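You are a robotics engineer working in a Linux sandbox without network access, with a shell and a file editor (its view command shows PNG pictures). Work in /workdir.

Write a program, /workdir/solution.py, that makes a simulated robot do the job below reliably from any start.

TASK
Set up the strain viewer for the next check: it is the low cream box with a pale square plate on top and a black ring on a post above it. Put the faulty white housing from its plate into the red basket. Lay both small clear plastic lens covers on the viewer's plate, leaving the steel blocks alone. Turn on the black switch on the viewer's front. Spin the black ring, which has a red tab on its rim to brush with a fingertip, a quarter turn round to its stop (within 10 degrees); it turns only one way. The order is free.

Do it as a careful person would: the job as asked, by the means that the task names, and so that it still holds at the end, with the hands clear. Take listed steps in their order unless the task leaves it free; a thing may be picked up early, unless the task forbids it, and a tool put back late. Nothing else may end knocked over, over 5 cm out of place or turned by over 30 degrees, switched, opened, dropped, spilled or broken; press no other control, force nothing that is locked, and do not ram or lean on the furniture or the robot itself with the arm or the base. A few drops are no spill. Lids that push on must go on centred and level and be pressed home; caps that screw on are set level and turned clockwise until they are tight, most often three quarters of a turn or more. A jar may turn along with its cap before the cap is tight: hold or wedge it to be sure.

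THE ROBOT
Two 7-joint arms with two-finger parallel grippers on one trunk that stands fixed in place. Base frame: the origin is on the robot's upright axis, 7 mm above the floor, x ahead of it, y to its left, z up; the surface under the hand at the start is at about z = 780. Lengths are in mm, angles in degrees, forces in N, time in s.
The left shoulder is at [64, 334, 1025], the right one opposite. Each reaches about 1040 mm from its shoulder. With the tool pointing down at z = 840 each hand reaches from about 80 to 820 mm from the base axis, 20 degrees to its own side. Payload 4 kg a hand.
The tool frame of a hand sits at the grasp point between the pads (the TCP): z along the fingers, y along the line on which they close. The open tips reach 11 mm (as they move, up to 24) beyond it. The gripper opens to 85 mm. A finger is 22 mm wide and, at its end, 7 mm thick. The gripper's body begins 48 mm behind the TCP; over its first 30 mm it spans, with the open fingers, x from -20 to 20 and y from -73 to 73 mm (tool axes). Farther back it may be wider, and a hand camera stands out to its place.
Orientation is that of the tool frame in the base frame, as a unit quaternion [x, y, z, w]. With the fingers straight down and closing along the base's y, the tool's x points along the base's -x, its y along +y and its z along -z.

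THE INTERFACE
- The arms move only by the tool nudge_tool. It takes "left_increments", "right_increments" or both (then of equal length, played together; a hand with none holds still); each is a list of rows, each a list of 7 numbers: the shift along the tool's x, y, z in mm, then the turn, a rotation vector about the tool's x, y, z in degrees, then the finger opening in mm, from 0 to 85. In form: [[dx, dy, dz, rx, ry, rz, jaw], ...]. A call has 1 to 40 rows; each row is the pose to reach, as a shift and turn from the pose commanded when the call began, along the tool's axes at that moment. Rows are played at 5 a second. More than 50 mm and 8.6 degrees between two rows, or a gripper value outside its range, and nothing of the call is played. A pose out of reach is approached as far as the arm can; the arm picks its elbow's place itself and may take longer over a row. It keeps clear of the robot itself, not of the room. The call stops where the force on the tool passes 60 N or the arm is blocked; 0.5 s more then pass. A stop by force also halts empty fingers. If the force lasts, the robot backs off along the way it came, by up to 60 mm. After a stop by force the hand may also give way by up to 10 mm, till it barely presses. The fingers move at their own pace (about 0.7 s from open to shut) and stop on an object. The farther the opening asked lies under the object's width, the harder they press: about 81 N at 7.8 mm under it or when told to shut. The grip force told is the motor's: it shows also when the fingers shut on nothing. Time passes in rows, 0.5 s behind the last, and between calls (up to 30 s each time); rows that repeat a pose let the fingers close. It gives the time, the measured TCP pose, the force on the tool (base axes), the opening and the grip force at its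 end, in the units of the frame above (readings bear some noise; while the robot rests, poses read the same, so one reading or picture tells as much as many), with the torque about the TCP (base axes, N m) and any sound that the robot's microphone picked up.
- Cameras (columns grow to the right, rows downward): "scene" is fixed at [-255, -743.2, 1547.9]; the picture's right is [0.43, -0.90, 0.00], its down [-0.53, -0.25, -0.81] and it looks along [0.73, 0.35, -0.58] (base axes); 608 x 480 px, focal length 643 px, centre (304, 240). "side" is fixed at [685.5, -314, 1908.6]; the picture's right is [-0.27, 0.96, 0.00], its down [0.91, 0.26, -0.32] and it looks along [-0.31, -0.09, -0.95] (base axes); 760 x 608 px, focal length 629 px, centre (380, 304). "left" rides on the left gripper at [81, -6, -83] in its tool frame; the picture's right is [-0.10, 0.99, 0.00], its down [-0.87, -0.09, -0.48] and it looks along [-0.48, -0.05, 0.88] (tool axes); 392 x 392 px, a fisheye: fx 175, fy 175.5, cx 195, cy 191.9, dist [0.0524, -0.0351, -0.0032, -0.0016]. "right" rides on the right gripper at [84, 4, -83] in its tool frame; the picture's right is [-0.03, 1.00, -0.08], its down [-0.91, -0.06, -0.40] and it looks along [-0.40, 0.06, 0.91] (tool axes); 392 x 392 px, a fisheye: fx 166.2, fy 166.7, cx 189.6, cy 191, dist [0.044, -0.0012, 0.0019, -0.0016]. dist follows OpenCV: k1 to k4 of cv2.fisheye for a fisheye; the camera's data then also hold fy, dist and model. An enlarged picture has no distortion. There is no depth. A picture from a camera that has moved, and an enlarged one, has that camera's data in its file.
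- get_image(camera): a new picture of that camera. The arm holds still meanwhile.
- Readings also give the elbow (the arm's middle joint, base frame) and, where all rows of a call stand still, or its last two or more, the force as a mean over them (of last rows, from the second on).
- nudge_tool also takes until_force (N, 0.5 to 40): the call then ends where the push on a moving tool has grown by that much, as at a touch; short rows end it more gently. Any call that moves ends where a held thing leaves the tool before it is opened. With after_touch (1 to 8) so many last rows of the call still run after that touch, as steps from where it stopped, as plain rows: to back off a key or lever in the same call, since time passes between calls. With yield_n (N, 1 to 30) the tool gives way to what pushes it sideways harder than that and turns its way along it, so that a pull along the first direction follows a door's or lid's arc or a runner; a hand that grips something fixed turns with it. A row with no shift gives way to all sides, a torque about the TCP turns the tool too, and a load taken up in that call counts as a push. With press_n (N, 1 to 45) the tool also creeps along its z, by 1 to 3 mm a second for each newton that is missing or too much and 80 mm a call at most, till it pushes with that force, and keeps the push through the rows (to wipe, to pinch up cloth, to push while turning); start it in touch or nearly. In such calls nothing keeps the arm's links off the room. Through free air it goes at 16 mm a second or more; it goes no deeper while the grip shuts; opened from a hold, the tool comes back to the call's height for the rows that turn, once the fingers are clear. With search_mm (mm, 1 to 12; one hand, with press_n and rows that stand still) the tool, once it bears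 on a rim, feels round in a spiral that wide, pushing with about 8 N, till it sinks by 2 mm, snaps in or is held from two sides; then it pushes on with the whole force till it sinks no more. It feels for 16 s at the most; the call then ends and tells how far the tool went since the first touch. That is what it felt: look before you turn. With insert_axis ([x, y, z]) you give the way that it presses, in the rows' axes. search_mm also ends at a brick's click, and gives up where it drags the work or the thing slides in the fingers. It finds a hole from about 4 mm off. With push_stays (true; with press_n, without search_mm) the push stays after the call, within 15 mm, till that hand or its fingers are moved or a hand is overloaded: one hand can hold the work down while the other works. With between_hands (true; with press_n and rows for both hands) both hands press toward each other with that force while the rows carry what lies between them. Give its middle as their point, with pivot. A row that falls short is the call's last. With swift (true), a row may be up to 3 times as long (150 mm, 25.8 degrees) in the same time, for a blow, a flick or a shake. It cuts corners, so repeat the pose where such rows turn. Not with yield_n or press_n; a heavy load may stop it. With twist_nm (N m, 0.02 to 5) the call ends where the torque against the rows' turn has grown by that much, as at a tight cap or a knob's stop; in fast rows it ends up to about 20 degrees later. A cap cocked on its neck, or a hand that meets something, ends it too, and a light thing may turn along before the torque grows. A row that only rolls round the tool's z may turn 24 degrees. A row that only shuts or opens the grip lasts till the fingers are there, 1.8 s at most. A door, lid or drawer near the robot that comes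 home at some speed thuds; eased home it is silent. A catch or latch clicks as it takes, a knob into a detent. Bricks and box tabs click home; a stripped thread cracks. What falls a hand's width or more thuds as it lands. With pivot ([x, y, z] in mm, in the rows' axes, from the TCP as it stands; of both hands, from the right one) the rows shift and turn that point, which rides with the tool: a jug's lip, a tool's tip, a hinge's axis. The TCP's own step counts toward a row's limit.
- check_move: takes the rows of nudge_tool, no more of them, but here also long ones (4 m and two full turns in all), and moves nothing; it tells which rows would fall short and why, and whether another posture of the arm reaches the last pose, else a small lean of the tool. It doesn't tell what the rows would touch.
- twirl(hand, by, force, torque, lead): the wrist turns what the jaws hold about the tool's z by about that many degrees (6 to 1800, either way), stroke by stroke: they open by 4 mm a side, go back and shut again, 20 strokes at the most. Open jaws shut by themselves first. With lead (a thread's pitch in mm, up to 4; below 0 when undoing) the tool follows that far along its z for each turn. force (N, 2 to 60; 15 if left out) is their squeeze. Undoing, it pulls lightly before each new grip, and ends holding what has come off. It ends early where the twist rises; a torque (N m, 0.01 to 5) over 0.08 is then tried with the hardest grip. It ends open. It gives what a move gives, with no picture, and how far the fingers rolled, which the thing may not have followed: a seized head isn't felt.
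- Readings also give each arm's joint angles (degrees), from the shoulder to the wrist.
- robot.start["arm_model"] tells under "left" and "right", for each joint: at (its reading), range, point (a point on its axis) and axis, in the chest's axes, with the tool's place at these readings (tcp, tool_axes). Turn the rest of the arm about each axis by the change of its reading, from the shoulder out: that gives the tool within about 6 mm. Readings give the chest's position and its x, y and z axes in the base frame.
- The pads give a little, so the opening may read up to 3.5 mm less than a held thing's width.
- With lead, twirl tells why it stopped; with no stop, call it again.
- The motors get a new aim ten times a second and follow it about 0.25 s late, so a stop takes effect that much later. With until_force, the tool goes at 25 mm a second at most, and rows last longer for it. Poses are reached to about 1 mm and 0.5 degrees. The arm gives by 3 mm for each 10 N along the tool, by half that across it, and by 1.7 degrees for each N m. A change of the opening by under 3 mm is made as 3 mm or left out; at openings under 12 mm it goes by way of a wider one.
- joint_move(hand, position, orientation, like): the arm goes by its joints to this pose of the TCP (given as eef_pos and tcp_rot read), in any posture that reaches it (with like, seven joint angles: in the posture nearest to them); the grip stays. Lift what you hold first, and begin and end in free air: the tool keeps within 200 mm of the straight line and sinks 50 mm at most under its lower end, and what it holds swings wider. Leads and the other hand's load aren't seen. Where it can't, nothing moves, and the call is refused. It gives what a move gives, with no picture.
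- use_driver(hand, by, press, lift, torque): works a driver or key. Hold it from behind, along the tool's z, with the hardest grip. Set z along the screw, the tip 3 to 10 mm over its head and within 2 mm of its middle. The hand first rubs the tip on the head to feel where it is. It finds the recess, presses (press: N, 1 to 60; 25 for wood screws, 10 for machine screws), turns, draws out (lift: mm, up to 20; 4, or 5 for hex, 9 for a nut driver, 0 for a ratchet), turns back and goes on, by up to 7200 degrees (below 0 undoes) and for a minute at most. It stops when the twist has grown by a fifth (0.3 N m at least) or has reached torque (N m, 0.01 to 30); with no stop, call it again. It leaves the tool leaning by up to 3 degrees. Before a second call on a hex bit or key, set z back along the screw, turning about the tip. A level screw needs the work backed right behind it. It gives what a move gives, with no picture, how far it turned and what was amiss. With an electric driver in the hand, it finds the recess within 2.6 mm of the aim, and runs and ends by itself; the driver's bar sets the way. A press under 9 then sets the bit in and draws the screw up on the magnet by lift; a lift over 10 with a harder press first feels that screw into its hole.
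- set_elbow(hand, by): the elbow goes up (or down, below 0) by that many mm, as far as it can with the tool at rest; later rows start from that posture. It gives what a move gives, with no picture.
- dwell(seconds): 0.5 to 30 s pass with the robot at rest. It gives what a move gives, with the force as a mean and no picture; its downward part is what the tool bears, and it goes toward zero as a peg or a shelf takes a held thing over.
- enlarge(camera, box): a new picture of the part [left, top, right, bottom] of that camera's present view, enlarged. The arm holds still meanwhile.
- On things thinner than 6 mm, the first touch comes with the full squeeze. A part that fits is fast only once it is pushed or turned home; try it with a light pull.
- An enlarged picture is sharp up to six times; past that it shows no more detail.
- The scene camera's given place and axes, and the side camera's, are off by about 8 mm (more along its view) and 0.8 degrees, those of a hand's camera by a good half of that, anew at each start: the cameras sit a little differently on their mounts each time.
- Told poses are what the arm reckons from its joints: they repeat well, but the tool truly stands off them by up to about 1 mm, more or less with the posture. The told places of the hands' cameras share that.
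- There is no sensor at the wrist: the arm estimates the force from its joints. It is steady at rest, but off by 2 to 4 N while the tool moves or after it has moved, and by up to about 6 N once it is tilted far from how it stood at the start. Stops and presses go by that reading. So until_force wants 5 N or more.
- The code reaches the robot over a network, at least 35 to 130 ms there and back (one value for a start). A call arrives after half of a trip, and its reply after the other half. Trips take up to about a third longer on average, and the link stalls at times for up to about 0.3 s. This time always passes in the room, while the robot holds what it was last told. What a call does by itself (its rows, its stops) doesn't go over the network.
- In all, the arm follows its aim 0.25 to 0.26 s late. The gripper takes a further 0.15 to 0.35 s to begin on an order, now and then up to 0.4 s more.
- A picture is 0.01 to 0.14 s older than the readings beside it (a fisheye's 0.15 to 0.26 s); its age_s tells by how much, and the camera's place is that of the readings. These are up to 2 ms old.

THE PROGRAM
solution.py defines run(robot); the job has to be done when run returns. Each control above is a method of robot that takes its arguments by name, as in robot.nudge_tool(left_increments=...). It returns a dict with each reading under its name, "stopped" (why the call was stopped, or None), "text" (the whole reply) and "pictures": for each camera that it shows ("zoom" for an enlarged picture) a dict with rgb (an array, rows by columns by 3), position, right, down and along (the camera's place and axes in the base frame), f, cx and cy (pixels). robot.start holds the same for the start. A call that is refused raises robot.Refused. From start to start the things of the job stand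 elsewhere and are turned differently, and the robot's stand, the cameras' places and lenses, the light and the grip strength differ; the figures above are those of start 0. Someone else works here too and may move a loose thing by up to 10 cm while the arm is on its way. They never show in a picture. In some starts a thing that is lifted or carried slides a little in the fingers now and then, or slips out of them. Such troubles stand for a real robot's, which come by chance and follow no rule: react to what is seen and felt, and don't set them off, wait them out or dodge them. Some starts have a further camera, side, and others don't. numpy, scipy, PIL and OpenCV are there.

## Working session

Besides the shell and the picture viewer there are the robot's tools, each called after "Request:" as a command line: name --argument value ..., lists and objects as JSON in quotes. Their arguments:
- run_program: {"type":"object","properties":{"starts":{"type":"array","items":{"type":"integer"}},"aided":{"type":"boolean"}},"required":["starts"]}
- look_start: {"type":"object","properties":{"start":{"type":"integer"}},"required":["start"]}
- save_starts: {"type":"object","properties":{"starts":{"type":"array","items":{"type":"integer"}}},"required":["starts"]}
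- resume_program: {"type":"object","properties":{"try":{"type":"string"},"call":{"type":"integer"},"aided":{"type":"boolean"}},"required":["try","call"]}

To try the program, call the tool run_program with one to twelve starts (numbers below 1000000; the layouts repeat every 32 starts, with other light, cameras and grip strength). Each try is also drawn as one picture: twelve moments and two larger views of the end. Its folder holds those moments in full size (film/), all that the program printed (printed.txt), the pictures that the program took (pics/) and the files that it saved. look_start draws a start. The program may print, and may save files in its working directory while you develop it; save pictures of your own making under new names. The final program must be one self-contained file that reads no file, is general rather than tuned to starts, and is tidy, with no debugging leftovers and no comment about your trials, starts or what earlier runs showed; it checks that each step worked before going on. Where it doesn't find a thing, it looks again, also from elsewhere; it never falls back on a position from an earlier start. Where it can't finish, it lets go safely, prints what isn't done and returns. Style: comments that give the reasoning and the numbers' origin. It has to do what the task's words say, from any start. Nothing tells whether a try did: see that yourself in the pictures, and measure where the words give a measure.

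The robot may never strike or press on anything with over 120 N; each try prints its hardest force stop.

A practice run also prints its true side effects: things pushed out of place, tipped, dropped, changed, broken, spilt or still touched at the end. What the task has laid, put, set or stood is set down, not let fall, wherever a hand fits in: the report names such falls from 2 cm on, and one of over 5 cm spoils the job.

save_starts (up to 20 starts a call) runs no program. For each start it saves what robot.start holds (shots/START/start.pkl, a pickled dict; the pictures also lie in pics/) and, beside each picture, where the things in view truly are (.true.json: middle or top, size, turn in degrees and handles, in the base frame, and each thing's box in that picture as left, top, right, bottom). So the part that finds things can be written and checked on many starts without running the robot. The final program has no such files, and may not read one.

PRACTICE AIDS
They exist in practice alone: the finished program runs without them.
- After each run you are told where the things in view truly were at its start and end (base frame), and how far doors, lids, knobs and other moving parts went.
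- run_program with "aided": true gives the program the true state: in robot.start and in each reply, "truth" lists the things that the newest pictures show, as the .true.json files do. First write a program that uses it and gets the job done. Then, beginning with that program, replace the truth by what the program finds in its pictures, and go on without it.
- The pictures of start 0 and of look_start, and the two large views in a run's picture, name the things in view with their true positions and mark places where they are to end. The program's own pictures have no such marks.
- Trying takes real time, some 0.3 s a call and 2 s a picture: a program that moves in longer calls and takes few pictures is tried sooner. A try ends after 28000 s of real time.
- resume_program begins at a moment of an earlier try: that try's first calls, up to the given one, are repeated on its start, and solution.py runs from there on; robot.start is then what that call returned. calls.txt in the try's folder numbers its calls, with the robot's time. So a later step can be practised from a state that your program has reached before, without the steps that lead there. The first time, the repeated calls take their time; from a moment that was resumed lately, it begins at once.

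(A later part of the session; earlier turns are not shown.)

```bash
cd /workdir/dev; cat src/65_match.py src/70_eyes.py
```

```text
# ----------------------------------------------------------------------------------------------
# Matching shapes to pictures: a coarse sweep over places, then an exact fit, then a verdict.
# ----------------------------------------------------------------------------------------------

# score: from 0 for chance to 1 for a perfect match. length: mm of edge that it was taken over.
Match = namedtuple("Match", "score shape place length views", defaults=(1.0, ()))
NO_SHIFT = np.zeros((1, 3))

# A right match scores 0.4 to 0.8, less in glare. The best of the many wrong ones that a whole
# bench offers reaches about 0.35, so less proof is asked for at a place where a thing is expected.
EXPECTED, LIKELY, SURE = 0.28, 0.37, 0.47


def grid(low, high, step):
    return np.stack(np.meshgrid(*(np.arange(a, b + 1e-6, step) for a, b in zip(low, high))), -1).reshape(-1, len(low))


def tone_match(view, shape, place, shifts):
    """From 0 to 1, for each shift (rows) and each of the shape's marks."""
    tones = view.read(view.tones, place.to_base(shape.marks[:, :3]), shifts)
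    return 1 - np.abs(tones - shape.marks[:, 3:].astype(np.float32)).max(2)


def sweep(view, shape, place, shifts, grain):
    """How well the shape matches after each shift from the place. Edges are only read where the tones fit."""
    score = np.ones(len(shifts))
    if len(shape.marks):
        score = tone_match(view, shape, place, shifts).mean(1)
        score = (score > 0.65) * score ** 2
    if score.any():
        points, pieces = view.outline(shape, place, 90)
        score[score > 0] *= view.edge_evidence(points, pieces, shifts[score > 0], grain).mean(1)
    return score


def best_matches(view, guesses, shifts, grain, most, apart):
    """The best few among the guesses (shape and place) after any shift, no two of them close together."""
    scores = np.array([sweep(view, shape, place, shifts, grain) for shape, place in guesses])
    which, scores, matches = scores.argmax(0), scores.max(0), []
    while len(matches) < most and scores.max() > 0:
        i = scores.argmax()
        shape, place = guesses[which[i]]
        matches.append(Match(scores[i], shape, place.moved(shifts[i])))
        scores[np.linalg.norm(shifts - shifts[i], axis=1) < apart] = 0
    return matches


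def ranked(matches):
    """Of two equally good matches, the one that explains more edges is the likelier."""
    return sorted(matches, key=lambda match: (0.2 - match.score) * match.length)


def first_sure(batches, least=LIKELY):
    """Go through lists of matches until one is beyond doubt. Returns the best so far, or None."""
    good = []
    for batch in batches:
        good = ranked([*good, *(match for match in batch if match.score > least)])
        if good and good[0].score > SURE:
            break
    return good[0] if good else None


def verdict(view, shape, place, grain):
    """The match over what isn't hidden; half of the shape has to be in view for a full score. Edges that
    fall together count once. A long line or a corner of something else can match much of a small
    shape, so the worse half of it, cut in any direction, counts as much as the whole."""
    points, pieces = view.outline(shape, place, 300)
    shown = view.shows(points) & (view.read(view.unexplained, points, NO_SHIFT)[0] > 0)
    if shown.sum() < 10:
        return Match(0.0, shape, place)
    evidence = view.edge_evidence(points[shown], pieces[shown], NO_SHIFT, grain)[0]
    spots = view.pixels(points[shown]) @ [1, 1j] / view.per_mm(points)
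    spread = max(np.linalg.norm(pieces[0]), 4 * grain)
    lengths = spread / np.exp(-np.pi * np.abs((spots[:, None] - spots) / spread) ** 2 / 2).sum(1)
    ways, cuts = view.directions(points[shown], pieces[shown]), np.exp(1j * np.radians(np.arange(0, 360, 30)))[:, None]
    halves = lengths * (np.vstack([(spots - spots.mean()) * cuts, ways ** 2 * cuts]).real > 0)
    score = (lengths @ evidence / lengths.sum() + (halves @ evidence / (halves.sum(1) + 1e-9)).min()) / 2
    score *= min(2 * shown.mean(), 1)
    if len(shape.marks):
        shown = view.shows(place.to_base(shape.marks[:, :3]))
        score *= tone_match(view, shape, place, NO_SHIFT)[0] @ shown / max(shown.sum(), 1)
    return Match(score, shape, place, lengths.sum())


def sightings(views, shape, place, reach):
    """For each view: points of the shape, where they are seen, and the direction in which that counts."""
    found = []
    for view in views:
        points, pieces = view.outline(shape, place, int(60 + 1.5 * shape.size.max()))
        shown = view.shows(points)
        if shown.any():
            pixels, across, seen = view.nearest_edges(points[shown], pieces[shown], reach)
            found.append((view, place.to_model(points[shown][seen]), pixels[seen], across[seen]))
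    return found


def adjust(found, place, expected, slack, noise, cameras=()):
    """The place that best explains the sightings; the cameras' errors are adjusted with it. slack tells,
    for each of a place's numbers, how far it may be from the expected one. Sightings that are off by
    more than noise (mm) count less and less."""
    usual = np.concatenate([expected, np.zeros(6 * len(cameras))])
    slack = np.concatenate([slack, *(camera.slack for camera in cameras)]) + 1e-9
    values = np.concatenate([place, *(camera.error for camera in cameras)])

    def misfits(numbers):
        for camera, error in zip(cameras, numbers[7:].reshape(-1, 6)):
            camera.error = error
        return np.concatenate([[], *(((view.pixels(Place(*numbers[:7]).to_base(points)) - pixels) * across).sum(1)
                                     for view, points, pixels, across in found)]) / noise

    misfit, off, step = misfits(values), (values - usual) / slack, np.zeros(len(values))
    effect = np.column_stack([misfits(values + change) - misfit for change in np.diag(slack / 100)]) * 100
    for _ in range(8):
        # Neighbouring points on an edge err together, so some six of them count as one.
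        weighted = effect.T / (1 + (misfit + effect @ step) ** 2) ** 1.5 / 6
        step = -np.linalg.solve(weighted @ effect + np.eye(len(values)), weighted @ misfit + off)
    misfits(values + slack * step)
    return Place(*(values + slack * step)[:7])


def fit(views, shape, place, slack, reach, expected=None):
    """Draw the shape on to the pictures' edges, looking for them ever closer by."""
    expected = expected or place
    for reach in np.geomspace(reach, 1.0, 5):
        place = adjust(sightings(views, shape, place, reach), place, expected, slack, reach / 2.5)
    return place


def viewer_matches(view, middles, step):
    """Sweep squares of 300 mm in steps of so many mm and degrees. The bench is the higher the larger the
    workplace is. Since the box is square, each quarter turn gets a match of its own."""
    matches, shifts = [], grid((-150, -150, 0), (150, 150, 0), step)
    for scale, (x, y) in itertools.product(np.linspace(0.925, 1.075, 60 // step), middles):
        place = Place(x, y, BENCH_HEIGHT * scale, 0, scale)
        likely = shifts[tone_match(view, VIEWER_SHAPE, place, shifts).mean(1) > 0.6]
        for quarter in range(0, 360, 90) if len(likely) else ():
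            guesses = [(VIEWER_SHAPE, place._replace(yaw=quarter + yaw)) for yaw in range(0, 90, step)]
            matches += best_matches(view, guesses, likely, 0.4 * step, 1, 50)
    return ranked(matches)


def fit_viewer(views, guess):
    """The viewer as one camera sees it, that camera's error included."""
    place = fit(views, VIEWER_SHAPE, guess, (30, 30, 20, 5, 0.02, 1.5, 1.5), 6)
    return Match(max(verdict(view, VIEWER_SHAPE, place, 0.8).score for view in views), VIEWER_SHAPE, place)


def align_viewer(views, place, doubt):
    """The same, from a place that may be off by doubt mm."""
    shifts, starts = grid([-doubt] * 3, [doubt] * 3, 5), []
    for turn in (-3, 0, 3):
        turned = place._replace(yaw=place.yaw + turn)
        evidence = sum(view.edge_evidence(*view.outline(VIEWER_SHAPE, turned, 200), shifts, 2).sum(1) for view in views)
        starts.append(turned.moved(shifts[evidence.argmax()]))
    return ranked(fit_viewer(views, start) for start in starts)[0]


def fit_thing(views, kind, shape, guess):
    """Its height is known from what it lies on; it may be canted by the plate's edge of 2 mm."""
    place = fit(views, shape, guess, (8, 8, 0.7, 8, 0, 1.5, 1.5), 1.2 * kind.step)
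    return verdict(views[-1], shape, place, 0.12 * kind.step)._replace(views=views)


def thing_matches(view, kind, feet, scale):
    """The best fits of a thing that lies at one of these points, on any face and turned any way."""
    feet = feet[view.shows(feet + kind.shapes[0].size[2] * EZ)] if len(feet) > 400 else feet
    if not len(feet):
        return []
    middle, matches = Place(*feet.mean(0), 0, scale), []
    for shape in kind.shapes:
        guesses = [(shape, middle._replace(yaw=yaw)) for yaw in range(0, kind.period, 9)]
        matches += best_matches(view, guesses, feet - middle.foot, 0.33 * kind.step, 3, 1.5 * kind.step)
    return ranked(fit_thing([view], kind, match.shape, match.place) for match in matches)


# ----------------------------------------------------------------------------------------------
# Looking: which pictures to take, and what to believe.
# ----------------------------------------------------------------------------------------------


class Eyes:
    """Keeps the scene up to date. Nothing here moves an arm."""

    def __init__(self, body):
        self.body, self.scene = body, Scene()
        arms = {arm.hand: arm for arm in body.arms}
        self.cameras = {name: Camera(name, picture, arms.get(name)) for name, picture in body.reading["pictures"].items()}
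        self.fixed, self.hand = self.cameras["scene"], None
        self.viewer_sightings = []

    def work_with(self, arm):
        self.hand = self.cameras[arm.hand]

    def views(self, cameras, points, margin, screens=()):
        """Pictures of the points and a margin round them, taken one by one as they are asked for."""
        points = (points[:, None] + margin * np.vstack([np.eye(3), -np.eye(3)])).reshape(-1, 3)
        for camera in cameras:
            if box := camera.box(self.body.reading, points):
                yield View(camera, self.body.enlarge(camera.name, box), self.body.spheres(), screens)

    # ---- the viewer ----

    def viewer_candidates(self, camera):
        """Sweep all that is in the robot's reach, and fit the three likeliest places in closer pictures."""
        middles = [middle for middle in grid((-600, -900), (900, 900), 300) if 200 < np.linalg.norm(middle) < 1150]
        for whole in self.views([camera], apply(camera.now(self.body.reading), corners((-2e3, -2e3, 1e3), (2e3, 2e3, 1e3))), 0):
            tried = []
            for guess in (match.place for match in viewer_matches(whole, middles, 10)):
                if len(tried) < 3 and all(np.linalg.norm(guess.foot - other) > 200 for other in tried):
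                    tried.append(guess.foot)
                    for view in self.views([camera], guess.to_base(VIEWER_SHAPE.points), 70):
                        yield ranked(fit_viewer([view], match.place) for match in viewer_matches(view, [guess[:2]], 5)[:10])

    def find_viewer(self):
        for camera in sorted(self.cameras.values(), key=lambda camera: camera is not self.fixed):
            if best := first_sure(self.viewer_candidates(camera)):
                self.scene.viewer = best.place._replace(pitch=0.0, roll=0.0)
                return True
        return False

    def measure_viewer(self, camera, doubt):
        """Add this camera's sight of the box and the ring to the earlier ones, and solve all of them for
        the viewer's place and the cameras' errors. Returns whether the viewer was seen."""
        viewer, points = self.scene.viewer, VIEWER_SHAPE.points
        views = [view for part in (points[:, 2] <= PLATE_TOP, points[:, 2] > PLATE_TOP)
                 for view in self.views([camera], viewer.to_base(points[part]), doubt)]
        match = views and align_viewer(views, viewer, doubt)
        if not match or match.score < LIKELY:
            return False
        self.viewer_sightings += sightings(views, VIEWER_SHAPE, match.place, 1.5)
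        for noise in (30, 8, 2, 1, 0.5):
            viewer = adjust(self.viewer_sightings, viewer, viewer, (40, 40, 20, 3, 0.03, 0, 0), noise, (self.hand, self.fixed))
        self.scene.viewer = viewer
        return True

    # ---- loose things ----

    def matches_around(self, thing, camera, middle, steps):
        """The thing's best matches within so many of its sweep's steps from the middle."""
        kind, scene = thing.kind, self.scene
        feet = scene.possible_feet(thing, middle + kind.step * grid((-steps, -steps, 0), (steps, steps, 0), 1))
        for view in self.views([camera], feet, 0.8 * kind.shapes[0].size[0], scene.screens(thing)) if len(feet) else ():
            return thing_matches(view, kind, feet, scene.viewer.scale)
        return []

    def find_near(self, thing, camera):
        """Measure a thing, if it is about where it should be."""
        return thing.believe(first_sure([self.matches_around(thing, camera, thing.place.foot, 7)]))

    def find_anywhere(self, thing, ruled_out=()):
        """Go over the bench in squares, outward from the thing's last place. The first square alone
        covers the 10 cm by which someone may have moved it."""
        last = (thing.place or self.scene.viewer).foot
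        middles = last + 70 * thing.kind.step * np.array(sorted(grid((-4, -4, 0), (4, 4, 0), 1), key=np.linalg.norm))
        squares = [(self.hand, last), *itertools.product([self.fixed], middles), *itertools.product([self.hand], middles[1:])]

        def is_new(match):
            return all(np.linalg.norm(match.place.foot - foot) > 15 for foot in ruled_out)

        found = thing.believe(first_sure(filter(is_new, self.matches_around(thing, *square, 35)) for square in squares))
        if found:     # near a square's border the fit may be off, so it gets a picture of its own
            self.find_near(thing, thing.views[0].camera)
        return found

    def confirm(self, thing):
        """Whether the thing is still at its place. The hand's view, joined to the one that found it,
        also sharpens that place; the fixed camera is too far off for that."""
        kind, place = thing.kind, self.scene.resting(thing, thing.place)
        points, screens = place.to_base(thing.shape.points), self.scene.screens(thing)
        for view in self.views([self.hand, self.fixed], points, 25, screens):
            earlier = [old for old in thing.views if old.camera is view.camera]
            match = fit_thing([*earlier, view], kind, thing.shape, place)
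            if match.score > EXPECTED:
                return view.camera is self.fixed or thing.believe(match)
        return False

    # ---- controls; a turn is None where it can't be seen from here ----

    def control_place(self, cameras, shape, place_at, slack):
        """The best fit of a part that has place_at(turn), from a little before its start to beyond its stop."""
        guesses = [(shape, place_at(turn)) for turn in range(-20, 111, 3)]
        points = np.vstack([place.to_base(shape.points) for _, place in guesses])

        def fits(view):
            for start in best_matches(view, guesses, grid((-3, -3, -3), (3, 3, 3), 1), 0.8, 3, 2):
                on_its_axis = Place(*place_at(0).foot, *start.place[3:])
                yield verdict(view, shape, fit([view], shape, start.place, slack, 2, on_its_axis), 0.4)

        best = first_sure(map(fits, self.views(cameras, points, 20, [(VIEWER_SHAPE, self.scene.viewer)])))
        return best and best.place

    def switch_turn(self):
        """Only a view from the front will do: from the side the black paddle's outline hardly changes."""
        viewer = self.scene.viewer
        hub = Place(*viewer.to_base(SWITCH_HUB), viewer.yaw, viewer.scale)
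        if not faces_switch(viewer, self.hand.now(self.body.reading)[:3, 3]):
            return None
        place = self.control_place([self.hand], SWITCH_SHAPE, lambda turn: hub._replace(roll=turn - 45), (2, 2, 2, 0, 0, 0, 15))
        return place and place.roll + 45

    def ring_turn(self):
        viewer = self.scene.viewer
        axis = Place(*viewer.to_base(RING_MIDDLE * [1, 1, 0]), viewer.yaw, viewer.scale)
        place = self.control_place([self.hand, self.fixed], TAB_SHAPE, lambda turn: axis._replace(yaw=axis.yaw + turn),
                                   (1, 1, 1, 8, 0, 0, 0))
        if place:
            self.scene.ring_turn = place.yaw - axis.yaw
        return place and self.scene.ring_turn
```

```bash
cd /workdir/dev; cat src/80_job.py; cat dbg.py
```

```text
# ----------------------------------------------------------------------------------------------
# The job.
# ----------------------------------------------------------------------------------------------

SQUEEZE = 4.5     # mm asked under a thing's width: some 30 N, firm for light parts and far from the full 81 N
HARDEST_PUSH = 50.0     # N: a control may take 42, and the robot stops at 60
TRAVEL_GAPS = (40, 22, 12)     # tried in turn on ways through free air; a load skips the first, to stay low

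Transfer = namedtuple("Transfer", "cost grip takes")


class Job:
    def __init__(self, body, eyes):
        self.body, self.eyes, self.scene = body, eyes, eyes.scene
        self.arm = self.idle = None
        self.way_out = []     # tool poses that lead from the present stroke back to free air

    # ---- moving ----

    def planner(self, opening=None, load=NO_LOAD, target=None, without=None):
        room = self.scene.room(self.idle.outline(self.body.reading), target, without)
        return Planner(self.arm, room, self.body.jaw[self.arm] if opening is None else opening, load)

    def travel(self, planner, options, toll=None):
        """Go to the beginning of the best option that a way leads to, and return that option."""
        arm = planner.arm
        here = self.body.joints(arm)
        shortlist = []
        for option in sorted(options, key=lambda o: o.cost + 0.6 * np.abs(o.first - here).max()):
            if len(shortlist) < 6 and all(np.abs(option.first - other.first).max() > 0.25 for other in shortlist):
                shortlist.append(option)
        for option, gap in itertools.product(shortlist, TRAVEL_GAPS[bool(toll):]):
            way = planner.route(here, option.first, gap, toll)
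            if way:
                for start, goal in zip(way, way[1:]):
                    self.swing(planner, start, goal)
                return option
        raise Trouble("the arm finds no free way there")

    def swing(self, planner, start, goal):
        """One leg of a route. joint_move goes straight in joint space as long as the tool neither
        strays nor sinks much, so a leg that would is halved. So is one that it refuses, as it does
        close to things; the short piece that is left is made as a guarded glide."""
        arm, t, size = planner.arm, np.linspace(0, 1, 13)[:, None], np.degrees(np.abs(goal - start).max())
        tools = arm.forward(start + t * (goal - start))[0]
        trail = tools[:, :3, 3]
        stray = np.linalg.norm(trail - trail[0] - t * (trail[-1] - trail[0]), axis=1).max()
        halve, stopped = stray > 120 or trail[[0, -1], 2].min() - trail[:, 2].min() > 30 or size > 95, None
        if not halve:
            try:
                stopped = self.body.go_to(arm, goal)
            except Refusal:
                halve = size > 10
                if not halve:
                    posture, reached = arm.follow(self.body.joints(arm)[None], tools[-1:])
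                    if not reached[0] or planner.gaps(posture).min() < min(planner.gaps(goal).min(), 0) - 5:
                        raise
                    stopped = self.body.glide(arm, tools[4::4], 5, 2 * GUARD)
        if stopped:
            raise Trouble(f"the arm was stopped on its way ({stopped})")
        if halve:
            self.swing(planner, start, (start + goal) / 2)
            self.swing(planner, (start + goal) / 2, goal)

    def stroke(self, poses, step, guard):
        """Make a guarded stroke, and note the way back out. Returns how far from its end it stopped."""
        self.body.glide(self.arm, poses, step, guard)
        apart = np.linalg.norm(np.array(poses)[:, :3, 3] - self.body.tool(self.arm)[:3, 3], axis=1)
        self.way_out = poses[max(apart.argmin() - 1, 0)::-1]
        return apart[-1]

    def back_out(self):
        """A slip ends a call too, so what is left of the way is tried again."""
        for _ in range(3):
            if not self.way_out or not self.body.glide(self.arm, self.way_out, 12):
                break
            apart = np.linalg.norm(np.array(self.way_out)[:, :3, 3] - self.body.tool(self.arm)[:3, 3], axis=1)
            self.way_out = self.way_out[apart.argmin():]
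        self.way_out = []

    def open_to(self, opening):
        if abs(self.body.jaw[self.arm] - opening) > 2:
            self.body.set_jaw(self.arm, opening)

    def look_at(self, points, eyes, earlier):
        """Bring the hand's camera to one of the eye points. It should have the points in plain sight, and
        differ in direction and attitude from the earlier looks (tool poses; this one is added).
        Every look also serves to measure the viewer; returns whether that was seen."""
        self.open_to(WIDE_OPEN)
        planner, target, strokes = self.planner(), points.mean(0), []
        for eye in eyes:
            alike = sum(np.exp(4 * (unit(eye - target) @ unit((old @ self.arm.camera)[:3, 3] - target) - 1)) for old in earlier)
            cost = np.linalg.norm(eye - target) / 150 + 3 * alike + 10 * (1 - planner.room.open_to(eye, points).mean())
            strokes += [Stroke([tool], cost + 3 * sum(np.exp(-(degrees_apart(tool, old) / 75) ** 2) for old in earlier))
                        for tool in look_poses(self.arm, eye, target)]
        self.travel(planner, planner.options(strokes, least=20, most=300))
        earlier.append(self.body.tool(self.arm))
        return self.eyes.measure_viewer(self.eyes.hand, self.scene.doubt + 10)

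    def park_idle_arm(self):
        """An idle hand that hangs over the work is drawn back to its own shoulder, out of the way
        of the other arm and of the cameras."""
        work, tool = self.scene.viewer.to_base([0, 150, 0]), self.body.tool(self.idle)
        if np.linalg.norm((tool[:3, 3] - work)[:2]) > 600:
            return
        room = self.scene.room(self.arm.outline(self.body.reading))
        planner, strokes = Planner(self.idle, room, self.body.jaw[self.idle]), []
        for angle, roll, rise in itertools.product(range(-60, 61, 20), (-45, 0, 45), (0, 60)):
            spot = [*(self.idle.shoulder + 320 * heading(angle))[:2], tool[2, 3] + rise]
            near = max(800 - np.linalg.norm((spot - work)[:2]), 0)
            strokes.append(Stroke([pose(spin(EZ, roll) @ tool[:3, :3], spot)], near / 100))
        self.travel(planner, planner.options(strokes, least=30))

    # ---- finding ----

    def survey(self):
        """Find the viewer roughly, then measure it from three sides with the hand's camera. Those
        views also tell how the cameras truly sit, which brings their error down to about 1 mm."""
        scene = self.scene
        for arm, roll in [(None, 0), *itertools.product(self.body.arms[::-1], (50, -100))]:
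            if arm:     # a hand may hide the viewer; going up is safe, and rolling sweeps its own camera round
                tool = self.body.tool(arm)
                self.body.glide(arm, [pose(spin(EZ, roll) @ tool[:3, :3], tool[:3, 3] + 60 * EZ)])
            if self.eyes.find_viewer():
                break
        else:
            raise Trouble("the strain viewer isn't in sight")
        self.arm, self.idle = sorted(self.body.arms, key=lambda a: np.linalg.norm(a.shoulder - scene.viewer.foot))
        self.eyes.work_with(self.arm)
        self.attempt("draw back the idle arm", self.park_idle_arm)
        looks, good = [], 0
        while good < 3:
            if len(looks) == 7:
                raise Trouble("the strain viewer can't be measured")
            middle = scene.viewer.to_base([0, 0, 170])
            good += self.look_at(middle[None], eye_points(middle, (420, 510), (25, 40, 55)), looks)
            scene.doubt = (scene.doubt, 20.0, 10.0, 0.0)[good]
        self.eyes.measure_viewer(self.eyes.fixed, 70)
        # Part of the housing could pass for a cover, so the covers are only sought once it is known.
        for thing in (scene.basket, scene.housing, *scene.covers):
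            if thing.kind is not COVER or scene.housing.place:
                self.eyes.find_anywhere(thing)

    def locate(self, thing):
        """Look at a thing from close by. If it isn't where it was, search the bench from there; if it
        stays hidden, look at its last place from other sides, and then at each part of the bench."""
        lookouts = itertools.cycle([(0, 0, PLATE_TOP), (0, 280, 0), (60, -190, 0), (280, 250, 0), (280, -30, 0), (-180, 80, 0)])
        looks, ruled_out, misses = [], [], 0
        while len(looks) < 15:
            if thing.place and (misses < 3 or misses % 3 == 2):
                size, place = thing.shape.size, thing.place
                around = place.to_base(corners(size * [-0.8, -0.8, 0.5], size * [0.8, 0.8, 1]))
                self.look_at(around, eye_points(place.foot, size[0] + np.array([190, 260, 350]), (45, 58, 72)), looks)
                if self.eyes.find_near(thing, self.eyes.hand):
                    return
                ruled_out.append(place.foot)
            else:
                middle = self.scene.viewer.to_base(next(lookouts))
                self.look_at(middle + corners((-90, -90, 10), (90, 90, 20)), eye_points(middle, (330, 420), (45, 58, 72, 85)), looks)
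            misses = 0 if self.eyes.find_anywhere(thing, ruled_out) else misses + 1
        raise Trouble(f"the {thing.kind.name} isn't to be found")

    # ---- taking and putting ----

    def take_options(self, thing, grip):
        planner = self.planner(grip.opening, grip.load, target=thing)
        return planner.options(list(landings(thing.place.level @ grip.take)), self.scene.support(thing.place))

    def put_options(self, thing, grip, spots):
        planner = self.planner(grip.opening, grip.load, without=thing)
        strokes = [stroke for spot, cost in spots for stroke in landings(spot.level @ grip.put, cost)]
        return planner.options(strokes, self.scene.support(spots[0][0]), most=30)

    def plan_transfer(self, thing, spots):
        """The grip that best serves both ends, or None. Each way to take the thing is priced with
        the best way to put it down after that."""
        takes = [(grip, self.take_options(thing, grip)) for grip in grips(thing)]
        transfers = []
        for grip, options in sorted((t for t in takes if t[1]), key=lambda t: t[0].cost + t[1][0].cost):
            puts = self.put_options(thing, grip, spots) if spots else []
            if puts:
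                postures, costs = np.array([p.first for p in puts]), np.array([p.cost for p in puts])
                options = [o._replace(cost=o.cost + (costs + 1.5 * np.abs(postures - o.first).max(1)).min())
                           for o in options]
                transfers.append(Transfer(grip.cost + min(o.cost for o in options), grip, options))
            if len(transfers) == 6:
                break
        return min(transfers, key=lambda t: t.cost, default=None)

    def holding(self):
        """Empty fingers reach the opening asked; on a thing they stay some 3 mm wider."""
        return self.body.width(self.arm) > self.body.jaw[self.arm] + 1.2

    def take(self, thing, transfer, trusting):
        """A thing may have been moved while the arm was on its way, so it is looked for again from
        the stroke's beginning. With trusting, only a sighting elsewhere counts against going on."""
        grip, planned = transfer.grip, thing.place
        self.open_to(grip.opening)
        option = self.travel(self.planner(target=thing), transfer.takes)
        if not self.eyes.confirm(thing) and not trusting:
            raise Trouble(f"the {thing.kind.name} isn't seen where it was")
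        change = thing.place.level @ np.linalg.inv(planned.level)
        if np.linalg.norm(thing.place.foot - planned.foot) > 5 or degrees_apart(change, np.eye(4)) > 6:
            raise Trouble(f"the {thing.kind.name} has been moved")
        poses = [shifted(p, thing.place.foot - planned.foot) for p in option.stroke.poses]
        if self.stroke(poses, 5, GUARD) > 4:
            raise Trouble(f"the hand met something on its way to the {thing.kind.name}")
        self.body.set_jaw(self.arm, grip.width - SQUEEZE)
        if not self.holding():
            raise Trouble(f"the fingers missed the {thing.kind.name}")
        self.back_out()

    def carry_toll(self, tools, end_tools):
        """A load is kept low and well over the bench, where a fall would do least harm."""
        spot = self.scene.viewer.to_model(tools[:, :3, 3])[:, :2]
        outside = np.maximum(np.array(BENCH[:2]) + 60 - spot, 0).max(1)
        return outside / 8 + np.maximum(tools[:, 2, 3] - end_tools[:, 2, 3].max(), 0) / 40

    def put(self, thing, grip, spots, still_there):
        """Carry the thing to one of spots() and lower it till it touches. still_there() tells, at
        the last moment, whether the place for it is as it was planned."""
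        for _ in range(4):
            if not self.holding():
                raise Trouble(f"the {thing.kind.name} slipped out of the fingers")
            planner = self.planner(grip.width, grip.load, without=thing)
            option = self.travel(planner, self.put_options(thing, grip, spots()), self.carry_toll)
            if still_there():
                break
        else:
            raise Trouble(f"the place for the {thing.kind.name} can't be made out")
        # The arm gives 2.4 mm before the guard trips; the rest of the 5 mm allows for the cameras' error.
        *approach, end = option.stroke.poses
        self.stroke([*approach, shifted(end, -5 * EZ)], 4, GUARD)
        off = self.body.tool(self.arm)[:3, 3] - end[:3, 3]
        if self.holding() and (np.linalg.norm(off[:2]) > 8 or off[2] > 10):
            raise Trouble(f"the {thing.kind.name} met something on its way down")
        self.let_go(thing, grip)

    def let_go(self, thing, grip):
        """Open, note where the thing must be now, and leave."""
        frame = self.body.tool(self.arm) @ np.linalg.inv(grip.put)
        yaw = np.degrees(np.arctan2(frame[1, 0], frame[0, 0]))
        thing.moved_to(self.scene.resting(thing, Place(*frame[:3, 3], yaw, thing.place.scale)))
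        thing.shape = grip.laid
        self.body.set_jaw(self.arm, grip.opening)
        self.back_out()

    def carry(self, thing, transfer, spots, still_there, trusting):
        """Whatever goes wrong, this ends with an empty hand in free air if that can be done safely."""
        grip = transfer.grip
        try:
            self.take(thing, transfer, trusting)
        except Trouble:
            self.open_to(grip.opening)
            self.back_out()
            raise
        taken_from = thing.place
        try:
            self.put(thing, grip, spots, still_there)
        except Trouble:
            if self.holding():
                self.back_out()
                self.put(thing, grip, lambda: [(taken_from, 0.0)], lambda: True)
            else:
                self.let_go(thing, grip)
            raise

    def plan_push(self, thing):
        """Ways to slide a thing that no grip fits to a place where several do, and that place."""
        place = thing.place
        for distance, skew, side in itertools.product((30, 55, 80, 110, 140), (0, -10, 10, -20, 20), (0, 90, 180, 270)):
            steps = [place.moved(t * distance * heading(place.yaw + side + skew)) for t in (0.3, 0.65, 1)]
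            if not all(self.scene.is_free(thing, step, 3) for step in steps):
                continue
            options = self.planner(0, target=thing).options(list(push_strokes(thing, side, skew, distance)),
                                                            (*self.scene.support(place), "target"), least=0)
            thing.place = steps[-1]
            fitting = options and sum(bool(self.take_options(thing, grip)) for grip in grips(thing))
            thing.place = place
            if fitting and fitting >= 6:
                return options, steps[-1]
        raise Trouble(f"the hand can't get at the {thing.kind.name}")

    def push(self, thing, options, goal):
        planned = thing.place
        self.open_to(0)
        poses = self.travel(self.planner(target=thing), options).stroke.poses
        if self.eyes.confirm(thing) and np.linalg.norm(thing.place.foot - planned.foot) > 5:
            raise Trouble(f"the {thing.kind.name} has been moved")
        if self.stroke(poses[:-2], 4, GUARD) < 4:
            self.way_out = poses[-2:]
        thing.moved_to(goal)
        self.back_out()

    def bring(self, thing, arrived, spots, still_there=lambda: True):
        """Get a thing to its place, and see it there. If no one grip serves both ends, it is put
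        down in the open and taken anew; if no grip fits at all, it is first slid clear."""
        if thing.place and self.eyes.confirm(thing) and arrived():
            return
        last_seen = None
        for _ in range(8):
            self.locate(thing)
            if arrived():
                return
            # Seen twice at one place, it is there, even if the flat view from the grip doesn't show it.
            trusting = last_seen is not None and np.linalg.norm(thing.place.foot - last_seen) < 3
            last_seen = thing.place.foot
            in_the_open = self.scene.open_spots(thing)
            if transfer := self.plan_transfer(thing, spots()):
                move = partial(self.carry, thing, transfer, spots, still_there, trusting)
            elif transfer := self.plan_transfer(thing, in_the_open):
                move = partial(self.carry, thing, transfer, lambda: in_the_open, lambda: True, trusting)
            else:
                move = partial(self.push, thing, *self.plan_push(thing))
            try:
                move()
            except Trouble as trouble:
                if self.holding():
                    raise
                print(f"Trying again: {trouble}.")
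        raise Trouble(f"the {thing.kind.name} didn't get there in eight tries")

    # ---- the steps ----

    def bin_housing(self):
        scene = self.scene

        def basket_seen():
            return scene.basket.place and self.eyes.confirm(scene.basket) or self.eyes.find_anywhere(scene.basket)

        def basket_unmoved():
            """If it is seen nowhere, it is the hand over it that hides it."""
            before = scene.basket.place
            basket_seen()
            return np.abs(np.abs(before.to_model(scene.basket.place.to_base(100 * EX))) - 100 * EX).max() < 6

        if not basket_seen():
            self.locate(scene.basket)
        self.bring(scene.housing, lambda: scene.in_basket(scene.housing.place), scene.basket_spots, basket_unmoved)

    def lay_cover(self, cover):
        self.bring(cover, lambda: self.scene.on_plate(cover.place) and not cover.on_edge, self.scene.plate_spots)

    def press_along(self, poses):
        """Follow an arc whose last two poses lie at and beyond a stop. A control may be stiff, and the
        arm and the finger give, so the aim is put ahead by as much as the pad lags until it gets on.
        The stop is felt as a push clearly harder than any on the way."""
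        body, arm = self.body, self.arm
        goals, at_rest = np.array(poses)[:, :3, 3], body.force(arm)
        index, lead, hardest = 0, np.zeros(3), 0.0
        for _ in range(80):
            stopped = body.glide(arm, [shifted(poses[index], lead)], 4)
            push, tool = at_rest - body.force(arm), body.tool(arm)
            if index < len(poses) - 2:
                hardest = max(hardest, np.linalg.norm(push))
            if stopped or np.linalg.norm(push) > min(GUARD + 1.2 * hardest, HARDEST_PUSH):
                return
            pad = tool[:3, 3] - (body.width(arm) - body.jaw[arm]) * np.sign(push @ tool[:3, 1]) * tool[:3, 1]
            apart = np.linalg.norm(goals - pad, axis=1)
            if apart[index] > 2.2 and apart.argmin() <= index:
                lead += min(apart[index], 3.0) * unit(goals[index] - pad)
                continue
            index = max(index, apart.argmin()) + 1
            if index == len(poses):
                return
            # Only the level part of the push is kept; an upward one would lift the finger off.
            way = unit((goals[index] - goals[index - 1]) * [1, 1, 0])
            lead = way * max((body.aim[arm][:3, 3] - pad) @ way, 0)

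    def work_control(self, read_turn, strokes, opening, touching):
        """Push the switch or the ring round until it is seen at its stop, at 90 degrees. A stroke aims
        a little beyond the stop, and further at each try."""
        for beyond in (0, 6, 12, 18):
            turn = read_turn()
            if turn > 85:
                return
            self.open_to(opening)
            planner = self.planner()
            poses = self.travel(planner, planner.options(list(strokes(turn, beyond)), touching)).stroke.poses
            if self.stroke(poses[:2], 5, GUARD) < 4:
                self.way_out = poses[-2:]
                self.press_along(poses[2:-2])
                # Where it got stuck, the finger leaves from there.
                short = self.body.tool(self.arm)[:3, 3] - poses[-3][:3, 3]
                self.way_out = [shifted(p, short) for p in poses[-2:]]
            self.back_out()
        if read_turn() < 82:
            raise Trouble("it doesn't get to its stop")

    def see_turn(self, read, target, eyes):
        """A control's turn as seen from here, or else from places with a better view."""
        looks = []
        while (turn := read()) is None:
            if len(looks) == 4:
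                raise Trouble("it can't be made out")
            self.look_at(target[None], eyes, looks)
        return turn

    def switch_on(self):
        scene = self.scene
        in_front = scene.viewer.to_base(SWITCH_HUB - 25 * EX)
        eyes = [eye for eye in eye_points(in_front, (190, 250, 320, 400), (20, 30, 40, 48)) if faces_switch(scene.viewer, eye)]
        self.work_control(partial(self.see_turn, self.eyes.switch_turn, in_front, eyes),
                          lambda turn, beyond: switch_strokes(scene.viewer, turn, 25 + beyond), SWITCH_OPENING, ("switch",))

    def spin_ring(self):
        scene = self.scene
        above = scene.viewer.to_base([0, 0, TAB_TOP])
        self.work_control(partial(self.see_turn, self.eyes.ring_turn, above, eye_points(above, (250, 320), (35, 50, 65))),
                          lambda turn, beyond: ring_strokes(scene.viewer, turn, 5 + beyond / 2), 0, ("tab",))

    def withdraw(self):
        """Leave the hand high and back from the viewer."""
        middle = self.scene.viewer.to_base([0, 0, 170])
        self.look_at(middle[None], eye_points(middle, (470, 550), (40, 55)), [])

    def attempt(self, what, step):
        try:
            step()
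            return True
        except Trouble as trouble:
            print(f"Could not {what}: {trouble}.")
            self.back_out()
            return False

    def run(self):
        """The housing leaves the plate first, to make room. The lamp comes last, since the covers are
        found by their look on the unlit plate. Each step begins by looking whether it is done, so a
        second round both checks that the first still holds and makes up for what failed."""
        first, second = self.scene.covers
        moves = {"put the faulty housing into the basket": self.bin_housing,
                 "lay one lens cover on the plate": partial(self.lay_cover, first),
                 "lay the other lens cover on the plate": partial(self.lay_cover, second)}
        controls = {"spin the ring to its stop": self.spin_ring, "turn on the switch": self.switch_on}
        done = dict.fromkeys([*moves, *controls], False)
        if self.attempt("survey the bench", self.survey):
            for steps in (moves, moves, controls, controls):
                done.update({what: self.attempt(what, step) for what, step in steps.items()})
            self.attempt("draw back the hand", self.withdraw)
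        undone = [what for what in done if not done[what]]
        print("Not done: " + "; ".join(undone) + "." if undone else "The strain viewer is set up.")


def run(robot):
    body = Body(robot)
    Job(body, Eyes(body)).run()


# ---- development tracing ----
import pickle, time
def run(robot):
    np.set_printoptions(precision=1,suppress=True,linewidth=200)
    body=Body(robot); eyes=Eyes(body); job=Job(body,eyes); sc=eyes.scene; LOG=[]; out=open('trace.txt','w'); G=globals()
    T={t['name']:t for t in robot.start.get('truth',[])}
    def say(*a): print(f"{body.reading['time']:.0f} #{len(LOG)-1}",*a,file=out,flush=True)
    class R:
        Refused=robot.Refused
        def __getattr__(s,n): return getattr(robot,n)
        def enlarge(s,camera,box):
            r=robot.enlarge(camera=camera,box=box); T.update({t['name']:t for t in r.get('truth',[])})
            LOG.append(dict(cam=camera,label='x',box=box,T=dict(T),reading={k:v for k,v in body.reading.items() if k not in('pictures','truth','text','arm_model')},pic={k:v for k,v in r['pictures']['zoom'].items() if k!='rgb'},
              err={k:c.error.copy() for k,c in eyes.cameras.items()},viewer=sc.viewer and tuple(sc.viewer),things=[(t.place and tuple(t.place),t.kind.shapes.index(t.shape)) for t in (sc.basket,sc.housing,*sc.covers)]))
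            return r
    body.robot=R(); send=body.send
    def logged(c,**a):
        try: r=send(c,**a)
        except Refusal as e: say('refused',c,str(e)[:150]); raise
        if c=='dwell': return r
        Q=body.reading; H=a.get('hand') or [k for k in a if 'incr' in k][0].split('_')[0]
        dq=np.abs(np.array(a['like'])-Q[H+'_joint angles']).max() if 'like' in a else 0
        snd=[l for l in Q['text'].split('\n') if 'sound' in l or 'out of reach' in l]
        if r or dq>8 or snd or np.linalg.norm(Q[H+'_ft_force'])>9: say('  !',c,r and r[:90],'F',Q[H+'_ft_force'],'w',Q[H+'_width'],'dq',round(dq),snd)
        return r
    body.send=logged
    SH=[*HOUSING.shapes,*COVER.shapes,BASKET_SHAPE,VIEWER_SHAPE,TAB_SHAPE,SWITCH_SHAPE]
    S=[]; fs=first_sure
    def fs2(batches,least=LIKELY):
        def each():
            for b in batches:
                b=ranked(b)
                if b: S.append(round(float(b[0].score),2)); LOG[-1]['best']=(b[0].score,SH.index(b[0].shape),tuple(b[0].place))
                yield b
        return fs(each(),least)
    G['first_sure']=fs2
    av=align_viewer
    def av2(*a):
        m=av(*a); S.append(round(float(m.score),2)); return m
    G['align_viewer']=av2
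    ft=fit_thing; FT=[]
    def ft2(*a):
        m=ft(*a); FT.append(round(float(m.score),2)); LOG[-1]['best']=(m.score,SH.index(m.shape),tuple(m.place)); return m
    G['fit_thing']=ft2
    def err(t):
        if not t.place: return ''
        s=f"{t.kind.name[:4]} at {sc.viewer.to_model(t.place.foot)} yaw {(t.place.yaw-sc.viewer.yaw)%360:.0f} sh {t.kind.shapes.index(t.shape)}"
        C=[d for n,d in T.items() if t.kind.name in n]
        if C:
            d=min(C,key=lambda d:np.linalg.norm(t.place.foot[:2]-d['centre'][:2])); p=t.kind.period
            s+=f" ERR {t.place.foot-[*d['centre'][:2],d['foot_top_z'][0]]} {(t.place.yaw-d['yaw']+p/2)%p-p/2:.1f} tilt {d['tilt']}"
        return s
    def verr():
        v=sc.viewer
        if not v or 'reject basket' not in T: return ''
        st=T['strain viewer stage']; return f"ERR {v.to_base([0,0,92])-st['top']} {(v.yaw-st['yaw']+90)%360-180:.1f} {v.scale-T['reject basket']['size'][0]/236:.3f}"
    def wrap(o,name,info):
        f=getattr(o,name)
        def g(*a):
            i,j=len(S),len(FT); t0=time.process_time(); r=f(*a); Z=S[i:]; say(name,info(r,*a),(Z if len(Z)<6 else f'{len(Z)} tiles {sorted(Z)[::-1][:4]}') or FT[j:] or '',f'cpu {time.process_time()-t0:.0f}'); return r
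        setattr(o,name,g)
    for n in('find_near','find_anywhere','confirm'): wrap(eyes,n,lambda r,t,*a:f'{r} {err(t)}')
    wrap(eyes,'find_viewer',lambda r:f'{r} {verr()}')
    wrap(eyes,'measure_viewer',lambda r,c,d:f'{r} {c.name} {np.array(sc.viewer[:4])} {sc.viewer.scale:.3f} {verr()} cam {c.error}')
    for n in('switch_turn','ring_turn'): wrap(eyes,n,lambda r:f"{r and round(r,1)} true {[T[k]['now'] for k in T if 'now' in T[k]]}")
    wrap(job,'plan_transfer',lambda r,t,s:r and f'{r.cost:.1f} tilt {np.degrees(np.arccos(-r.grip.take[2,2])):.0f} w {r.grip.width:.0f}')
    wrap(job,'plan_push',lambda r,t:sc.viewer.to_model(r[1].foot))
    wrap(job,'stroke',lambda r,*a:f'{r:.1f}')
    wrap(body,'set_jaw',lambda r,arm,o:f'{o:.1f} {body.width(arm)}')
    try: job.run()
    finally: pickle.dump(dict(log=LOG,start={k:v for k,v in robot.start.items()}),open('log.pkl','wb')); out.close()
```

```bash
cd /workdir/runs; ls 015_start64; cat 015_start64/printed.txt; cat 015_start64/trace.txt | cut -c1-220
```

```text
calls.txt
film
film.png
log.pkl
pics
printed.txt
solution.py
trace.txt
Trying again: the hand met something on its way to the housing.
Trying again: the arm was stopped on its way (stopped (right hand): the held thing left the tool; the commanded pose is now the measured one).
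The strain viewer is set up.
0 #1 find_viewer True  [0.6] cpu 5
21 #3 measure_viewer True right [ 494.1 -541.   788.2  356.8] 0.960  cam [ 0.  -0.   0.  -0.2 -0.1  0.1] [0.62] cpu 1
31 #5 measure_viewer True right [ 496.5 -539.7  778.2  356.9] 0.972  cam [ 3.5  2.   2.1 -0.2 -0.1  0.1] [0.69] cpu 0
44 #7 measure_viewer True right [ 497.3 -540.   775.9  356.9] 0.985  cam [ 3.   3.3 -1.8 -0.3 -0.   0.1] [0.6] cpu 0
44 #9 measure_viewer True scene [ 497.4 -540.   779.1  357. ] 0.965  cam [ -2.4  -4.8 -15.   -0.5   0.8   0.3] [0.69] cpu 1
44 #15 find_near True bask at [-19.2 320.6  -0.1] yaw 144 sh 0 [0.81] cpu 0
44 #15 find_anywhere True bask at [-19.2 320.6  -0.1] yaw 144 sh 0 [0.19, 0.14, 0.72, 0.81] cpu 1
44 #17 find_near True hous at [-66.2  53.5  92. ] yaw 88 sh 0 [0.64] cpu 0
44 #17 find_anywhere True hous at [-66.2  53.5  92. ] yaw 88 sh 0 [0.72, 0.64] cpu 2
44 #21 find_near True lens at [ 108.5 -183.6    0. ] yaw 103 sh 0 [0.6] cpu 0
44 #21 find_anywhere True lens at [ 108.5 -183.6    0. ] yaw 103 sh 0 [0.14, 0.09, 0.53, 0.6] cpu 3
44 #32 find_near True lens at [222.6 175.8   0. ] yaw 12 sh 0 [0.71] cpu 0
44 #32 find_anywhere True lens at [222.6 175.8   0. ] yaw 12 sh 0 11 tiles [0.71, 0.65, 0.14, 0.14] cpu 7
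44 #33 confirm True bask at [-19.2 321.5  -0.8] yaw 144 sh 0 [0.88] cpu 0
44 #34 confirm True hous at [-66.1  53.8  92. ] yaw 87 sh 0 [0.78] cpu 0
65 #36 measure_viewer True right [ 497.4 -539.9  780.2  356.9] 0.959  cam [ 2.8 -1.5  8.6 -0.4 -0.  -0. ] [0.65] cpu 0
65 #37 find_near True hous at [-65.9  51.7  91.8] yaw 88 sh 0 [0.61] cpu 1
65 #37 plan_transfer 7.1 tilt 37 w 46  cpu 3
72 #37 set_jaw 61.0 61.1  cpu 0
98 #38 confirm True hous at [-66.1  51.7  91.7] yaw 88 sh 0 [0.36] cpu 0
103 #38   ! nudge_tool stopped in row 19 (right hand): the force on the tool changed by as much as was asked; the F [-0.8, 1.9, 0.8] w 61.1 dq 0 []
103 #38 stroke 8.8  cpu 0
108 #38 set_jaw 85.0 85.3  cpu 0
110 #40 measure_viewer True right [ 497.5 -539.7  779.8  356.8] 0.961  cam [ 2.9  0.1  8.7 -0.3 -0.1  0.2] [0.74] cpu 0
110 #41 find_near False hous at [-66.2  51.2  92. ] yaw 88 sh 0 [0.17] cpu 1
110 #43 find_near True hous at [-14.1  46.9  91.9] yaw 88 sh 0 [0.64] cpu 0
110 #43 find_anywhere True hous at [-14.1  46.9  91.9] yaw 88 sh 0 [0.54, 0.64] cpu 2
127 #45 measure_viewer True right [ 497.5 -539.6  779.5  356.8] 0.962  cam [ 3.  -0.2  8.  -0.3 -0.1  0.1] [0.68] cpu 0
127 #46 find_near True hous at [-14.2  45.8  91.7] yaw 87 sh 0 [0.61] cpu 0
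127 #46 plan_transfer 7.5 tilt 37 w 46  cpu 3
134 #46 set_jaw 61.2 61.1  cpu 0
144 #47 confirm True hous at [-14.3  45.8  91.8] yaw 87 sh 0 [0.53] cpu 0
149 #47 stroke 0.5  cpu 0
152 #47 set_jaw 41.7 46.0  cpu 0
164 #48 confirm True bask at [-19.2 321.2  -0.7] yaw 144 sh 0 [0.39] cpu 0
170 #48   ! nudge_tool stopped in row 26 (right hand): the force on the tool changed by as much as was asked; the F [0.6, -0.9, -1.2] w 46.0 dq 0 []
170 #48 stroke 5.1  cpu 0
172 #48 set_jaw 61.2 60.8  cpu 0
177 #48 set_jaw 85.0 84.8  cpu 0
181 #49 measure_viewer False right [ 497.5 -539.6  779.5  356.8] 0.962  cam [ 3.  -0.2  8.  -0.3 -0.1  0.1] [0.0] cpu 0
181 #50 find_near True hous at [-21.1 319.7   3.7] yaw 235 sh 0 [0.79] cpu 0
181 #51 confirm True lens at [ 109.2 -184.3   -0.5] yaw 103 sh 0 [0.64] cpu 0
192 #52 measure_viewer True right [ 497.4 -539.5  780.   356.8] 0.960  cam [ 2.9 -0.2  8.7 -0.3 -0.1  0.2] [0.7] cpu 0
192 #53 find_near True lens at [ 108.7 -183.    -0. ] yaw 103 sh 0 [0.68] cpu 0
192 #53 plan_transfer 6.1 tilt 44 w 51  cpu 6
202 #53 set_jaw 66.3 66.8  cpu 0
208 #54 confirm True lens at [ 108.7 -182.9   -0. ] yaw 103 sh 0 [0.54] cpu 0
212 #54 stroke 0.7  cpu 0
215 #54 set_jaw 46.8 49.9  cpu 0
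220 #54   ! joint_move stopped (right hand): the held thing left the tool; the commanded pose is now the measured F [-0.3, 0.1, -0.9] w 46.3 dq 4 []
223 #54 set_jaw 66.3 66.3  cpu 0
225 #54 set_jaw 85.0 85.3  cpu 0
228 #56 measure_viewer True right [ 497.4 -539.5  779.9  356.9] 0.959  cam [ 2.8 -0.4  8.6 -0.3 -0.1  0.1] [0.69] cpu 0
228 #57 find_near False lens at [-28.  -85.3  92.2] yaw 130 sh 0 [-0.01] cpu 0
228 #61 find_near True lens at [ -31.6 -290.5    0. ] yaw 32 sh 1 [0.73] cpu 0
228 #61 find_anywhere True lens at [ -31.6 -290.5    0. ] yaw 32 sh 1 [0.12, -0.02, 0.68, 0.73] cpu 2
242 #62 measure_viewer True right [ 497.4 -539.5  779.8  356.9] 0.960  cam [ 2.8 -0.4  8.6 -0.3 -0.1  0.1] [0.38] cpu 0
242 #63 find_near True lens at [ -31.5 -290.3   -0. ] yaw 32 sh 1 [0.62] cpu 0
242 #63 plan_transfer 5.2 tilt 44 w 34  cpu 7
253 #63 set_jaw 49.2 49.1  cpu 0
260 #64 confirm True lens at [ -31.8 -290.3   -0.4] yaw 32 sh 1 [0.39] cpu 0
265 #64 stroke 0.8  cpu 0
267 #64 set_jaw 29.7 32.5  cpu 0
277 #64   ! nudge_tool stopped in row 22 (right hand): the force on the tool changed by as much as was asked; the F [-1.1, -1.6, -0.8] w 32.5 dq 0 []
277 #64 stroke 5.4  cpu 0
280 #64 set_jaw 49.2 49.7  cpu 0
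284 #64 set_jaw 85.0 85.3  cpu 0
288 #66 measure_viewer True right [ 497.4 -539.6  779.8  356.9] 0.959  cam [ 2.8 -0.3  8.6 -0.3 -0.1  0.1] [0.66] cpu 0
288 #67 find_near True lens at [-28.7 -29.2  92. ] yaw 60 sh 1 [0.51] cpu 0
288 #68 confirm True lens at [220.6 173.9  -0.1] yaw 12 sh 0 [0.29] cpu 0
300 #69 measure_viewer True right [ 497.4 -539.6  779.8  356.9] 0.959  cam [ 2.8 -0.4  8.7 -0.3 -0.1  0.1] [0.51] cpu 0
300 #70 find_near True lens at [222.3 176.1   0.2] yaw 13 sh 0 [0.62] cpu 0
300 #70 plan_transfer 6.1 tilt 37 w 51  cpu 8
311 #70 set_jaw 66.2 66.3  cpu 0
321 #71 confirm True lens at [222.4 176.3  -0.6] yaw 13 sh 0 [0.63] cpu 0
325 #71 stroke 0.6  cpu 0
328 #71 set_jaw 46.7 49.9  cpu 0
339 #71 stroke 4.6  cpu 0
341 #71 set_jaw 66.2 66.8  cpu 0
346 #71 set_jaw 85.0 84.8  cpu 0
349 #73 measure_viewer True right [ 497.4 -539.6  779.8  356.9] 0.960  cam [ 2.8 -0.4  8.6 -0.3 -0.1  0.1] [0.71] cpu 0
349 #74 find_near True lens at [29.4 28.8 92.1] yaw 165 sh 0 [0.64] cpu 0
349 #76 confirm True bask at [-18.8 322.1  -1. ] yaw 144 sh 0 [0.23, 0.84] cpu 0
349 #77 confirm True hous at [-20.7 320.6   3.4] yaw 235 sh 0 [0.48] cpu 0
349 #78 confirm True lens at [-28.6 -29.1  91.8] yaw 60 sh 1 [0.44] cpu 0
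349 #79 confirm True lens at [29.5 28.7 92.2] yaw 165 sh 0 [0.68] cpu 0
349 #81 ring_turn 0.4 true [] [0.76] cpu 0
354 #81 set_jaw 0.0 0.0  cpu 0
362 #81 stroke 0.4  cpu 0
375 #81   ! nudge_tool None F [-12.6, 2.1, 0.9] w 0.0 dq 0 []
376 #81   ! nudge_tool None F [-17.3, 3.3, 3.2] w 0.0 dq 0 []
379 #82 ring_turn 90.0 true [] [0.82] cpu 0
379 #82 switch_turn None true []  cpu 0
382 #82 set_jaw 85.0 85.3  cpu 0
390 #83 measure_viewer True right [ 497.4 -539.6  779.7  356.9] 0.960  cam [ 2.8 -0.6  8.6 -0.3 -0.1  0.1] [0.74] cpu 0
390 #84 switch_turn -0.1 true [] [0.62] cpu 0
392 #84 set_jaw 50.0 50.4  cpu 0
402 #84 stroke 0.6  cpu 0
410 #84   ! nudge_tool None F [-1.6, 9.0, 5.0] w 50.7 dq 0 []
411 #84   ! nudge_tool None F [-2.1, 12.3, 8.1] w 51.2 dq 0 []
413 #84 switch_turn None true []  cpu 0
415 #84 set_jaw 85.0 85.3  cpu 0
420 #85 measure_viewer True right [ 497.4 -539.6  779.6  356.9] 0.960  cam [ 2.9 -0.6  8.6 -0.4 -0.1  0.1] [0.74] cpu 0
420 #86 switch_turn 89.9 true [] [0.51] cpu 0
420 #87 ring_turn 90.1 true [] [0.73] cpu 0
420 #88 switch_turn 89.9 true [] [0.51] cpu 0
425 #90 measure_viewer True right [ 497.4 -539.7  779.6  356.9] 0.960  cam [ 2.9 -0.5  8.6 -0.3 -0.1  0.1] [0.57] cpu 0
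```

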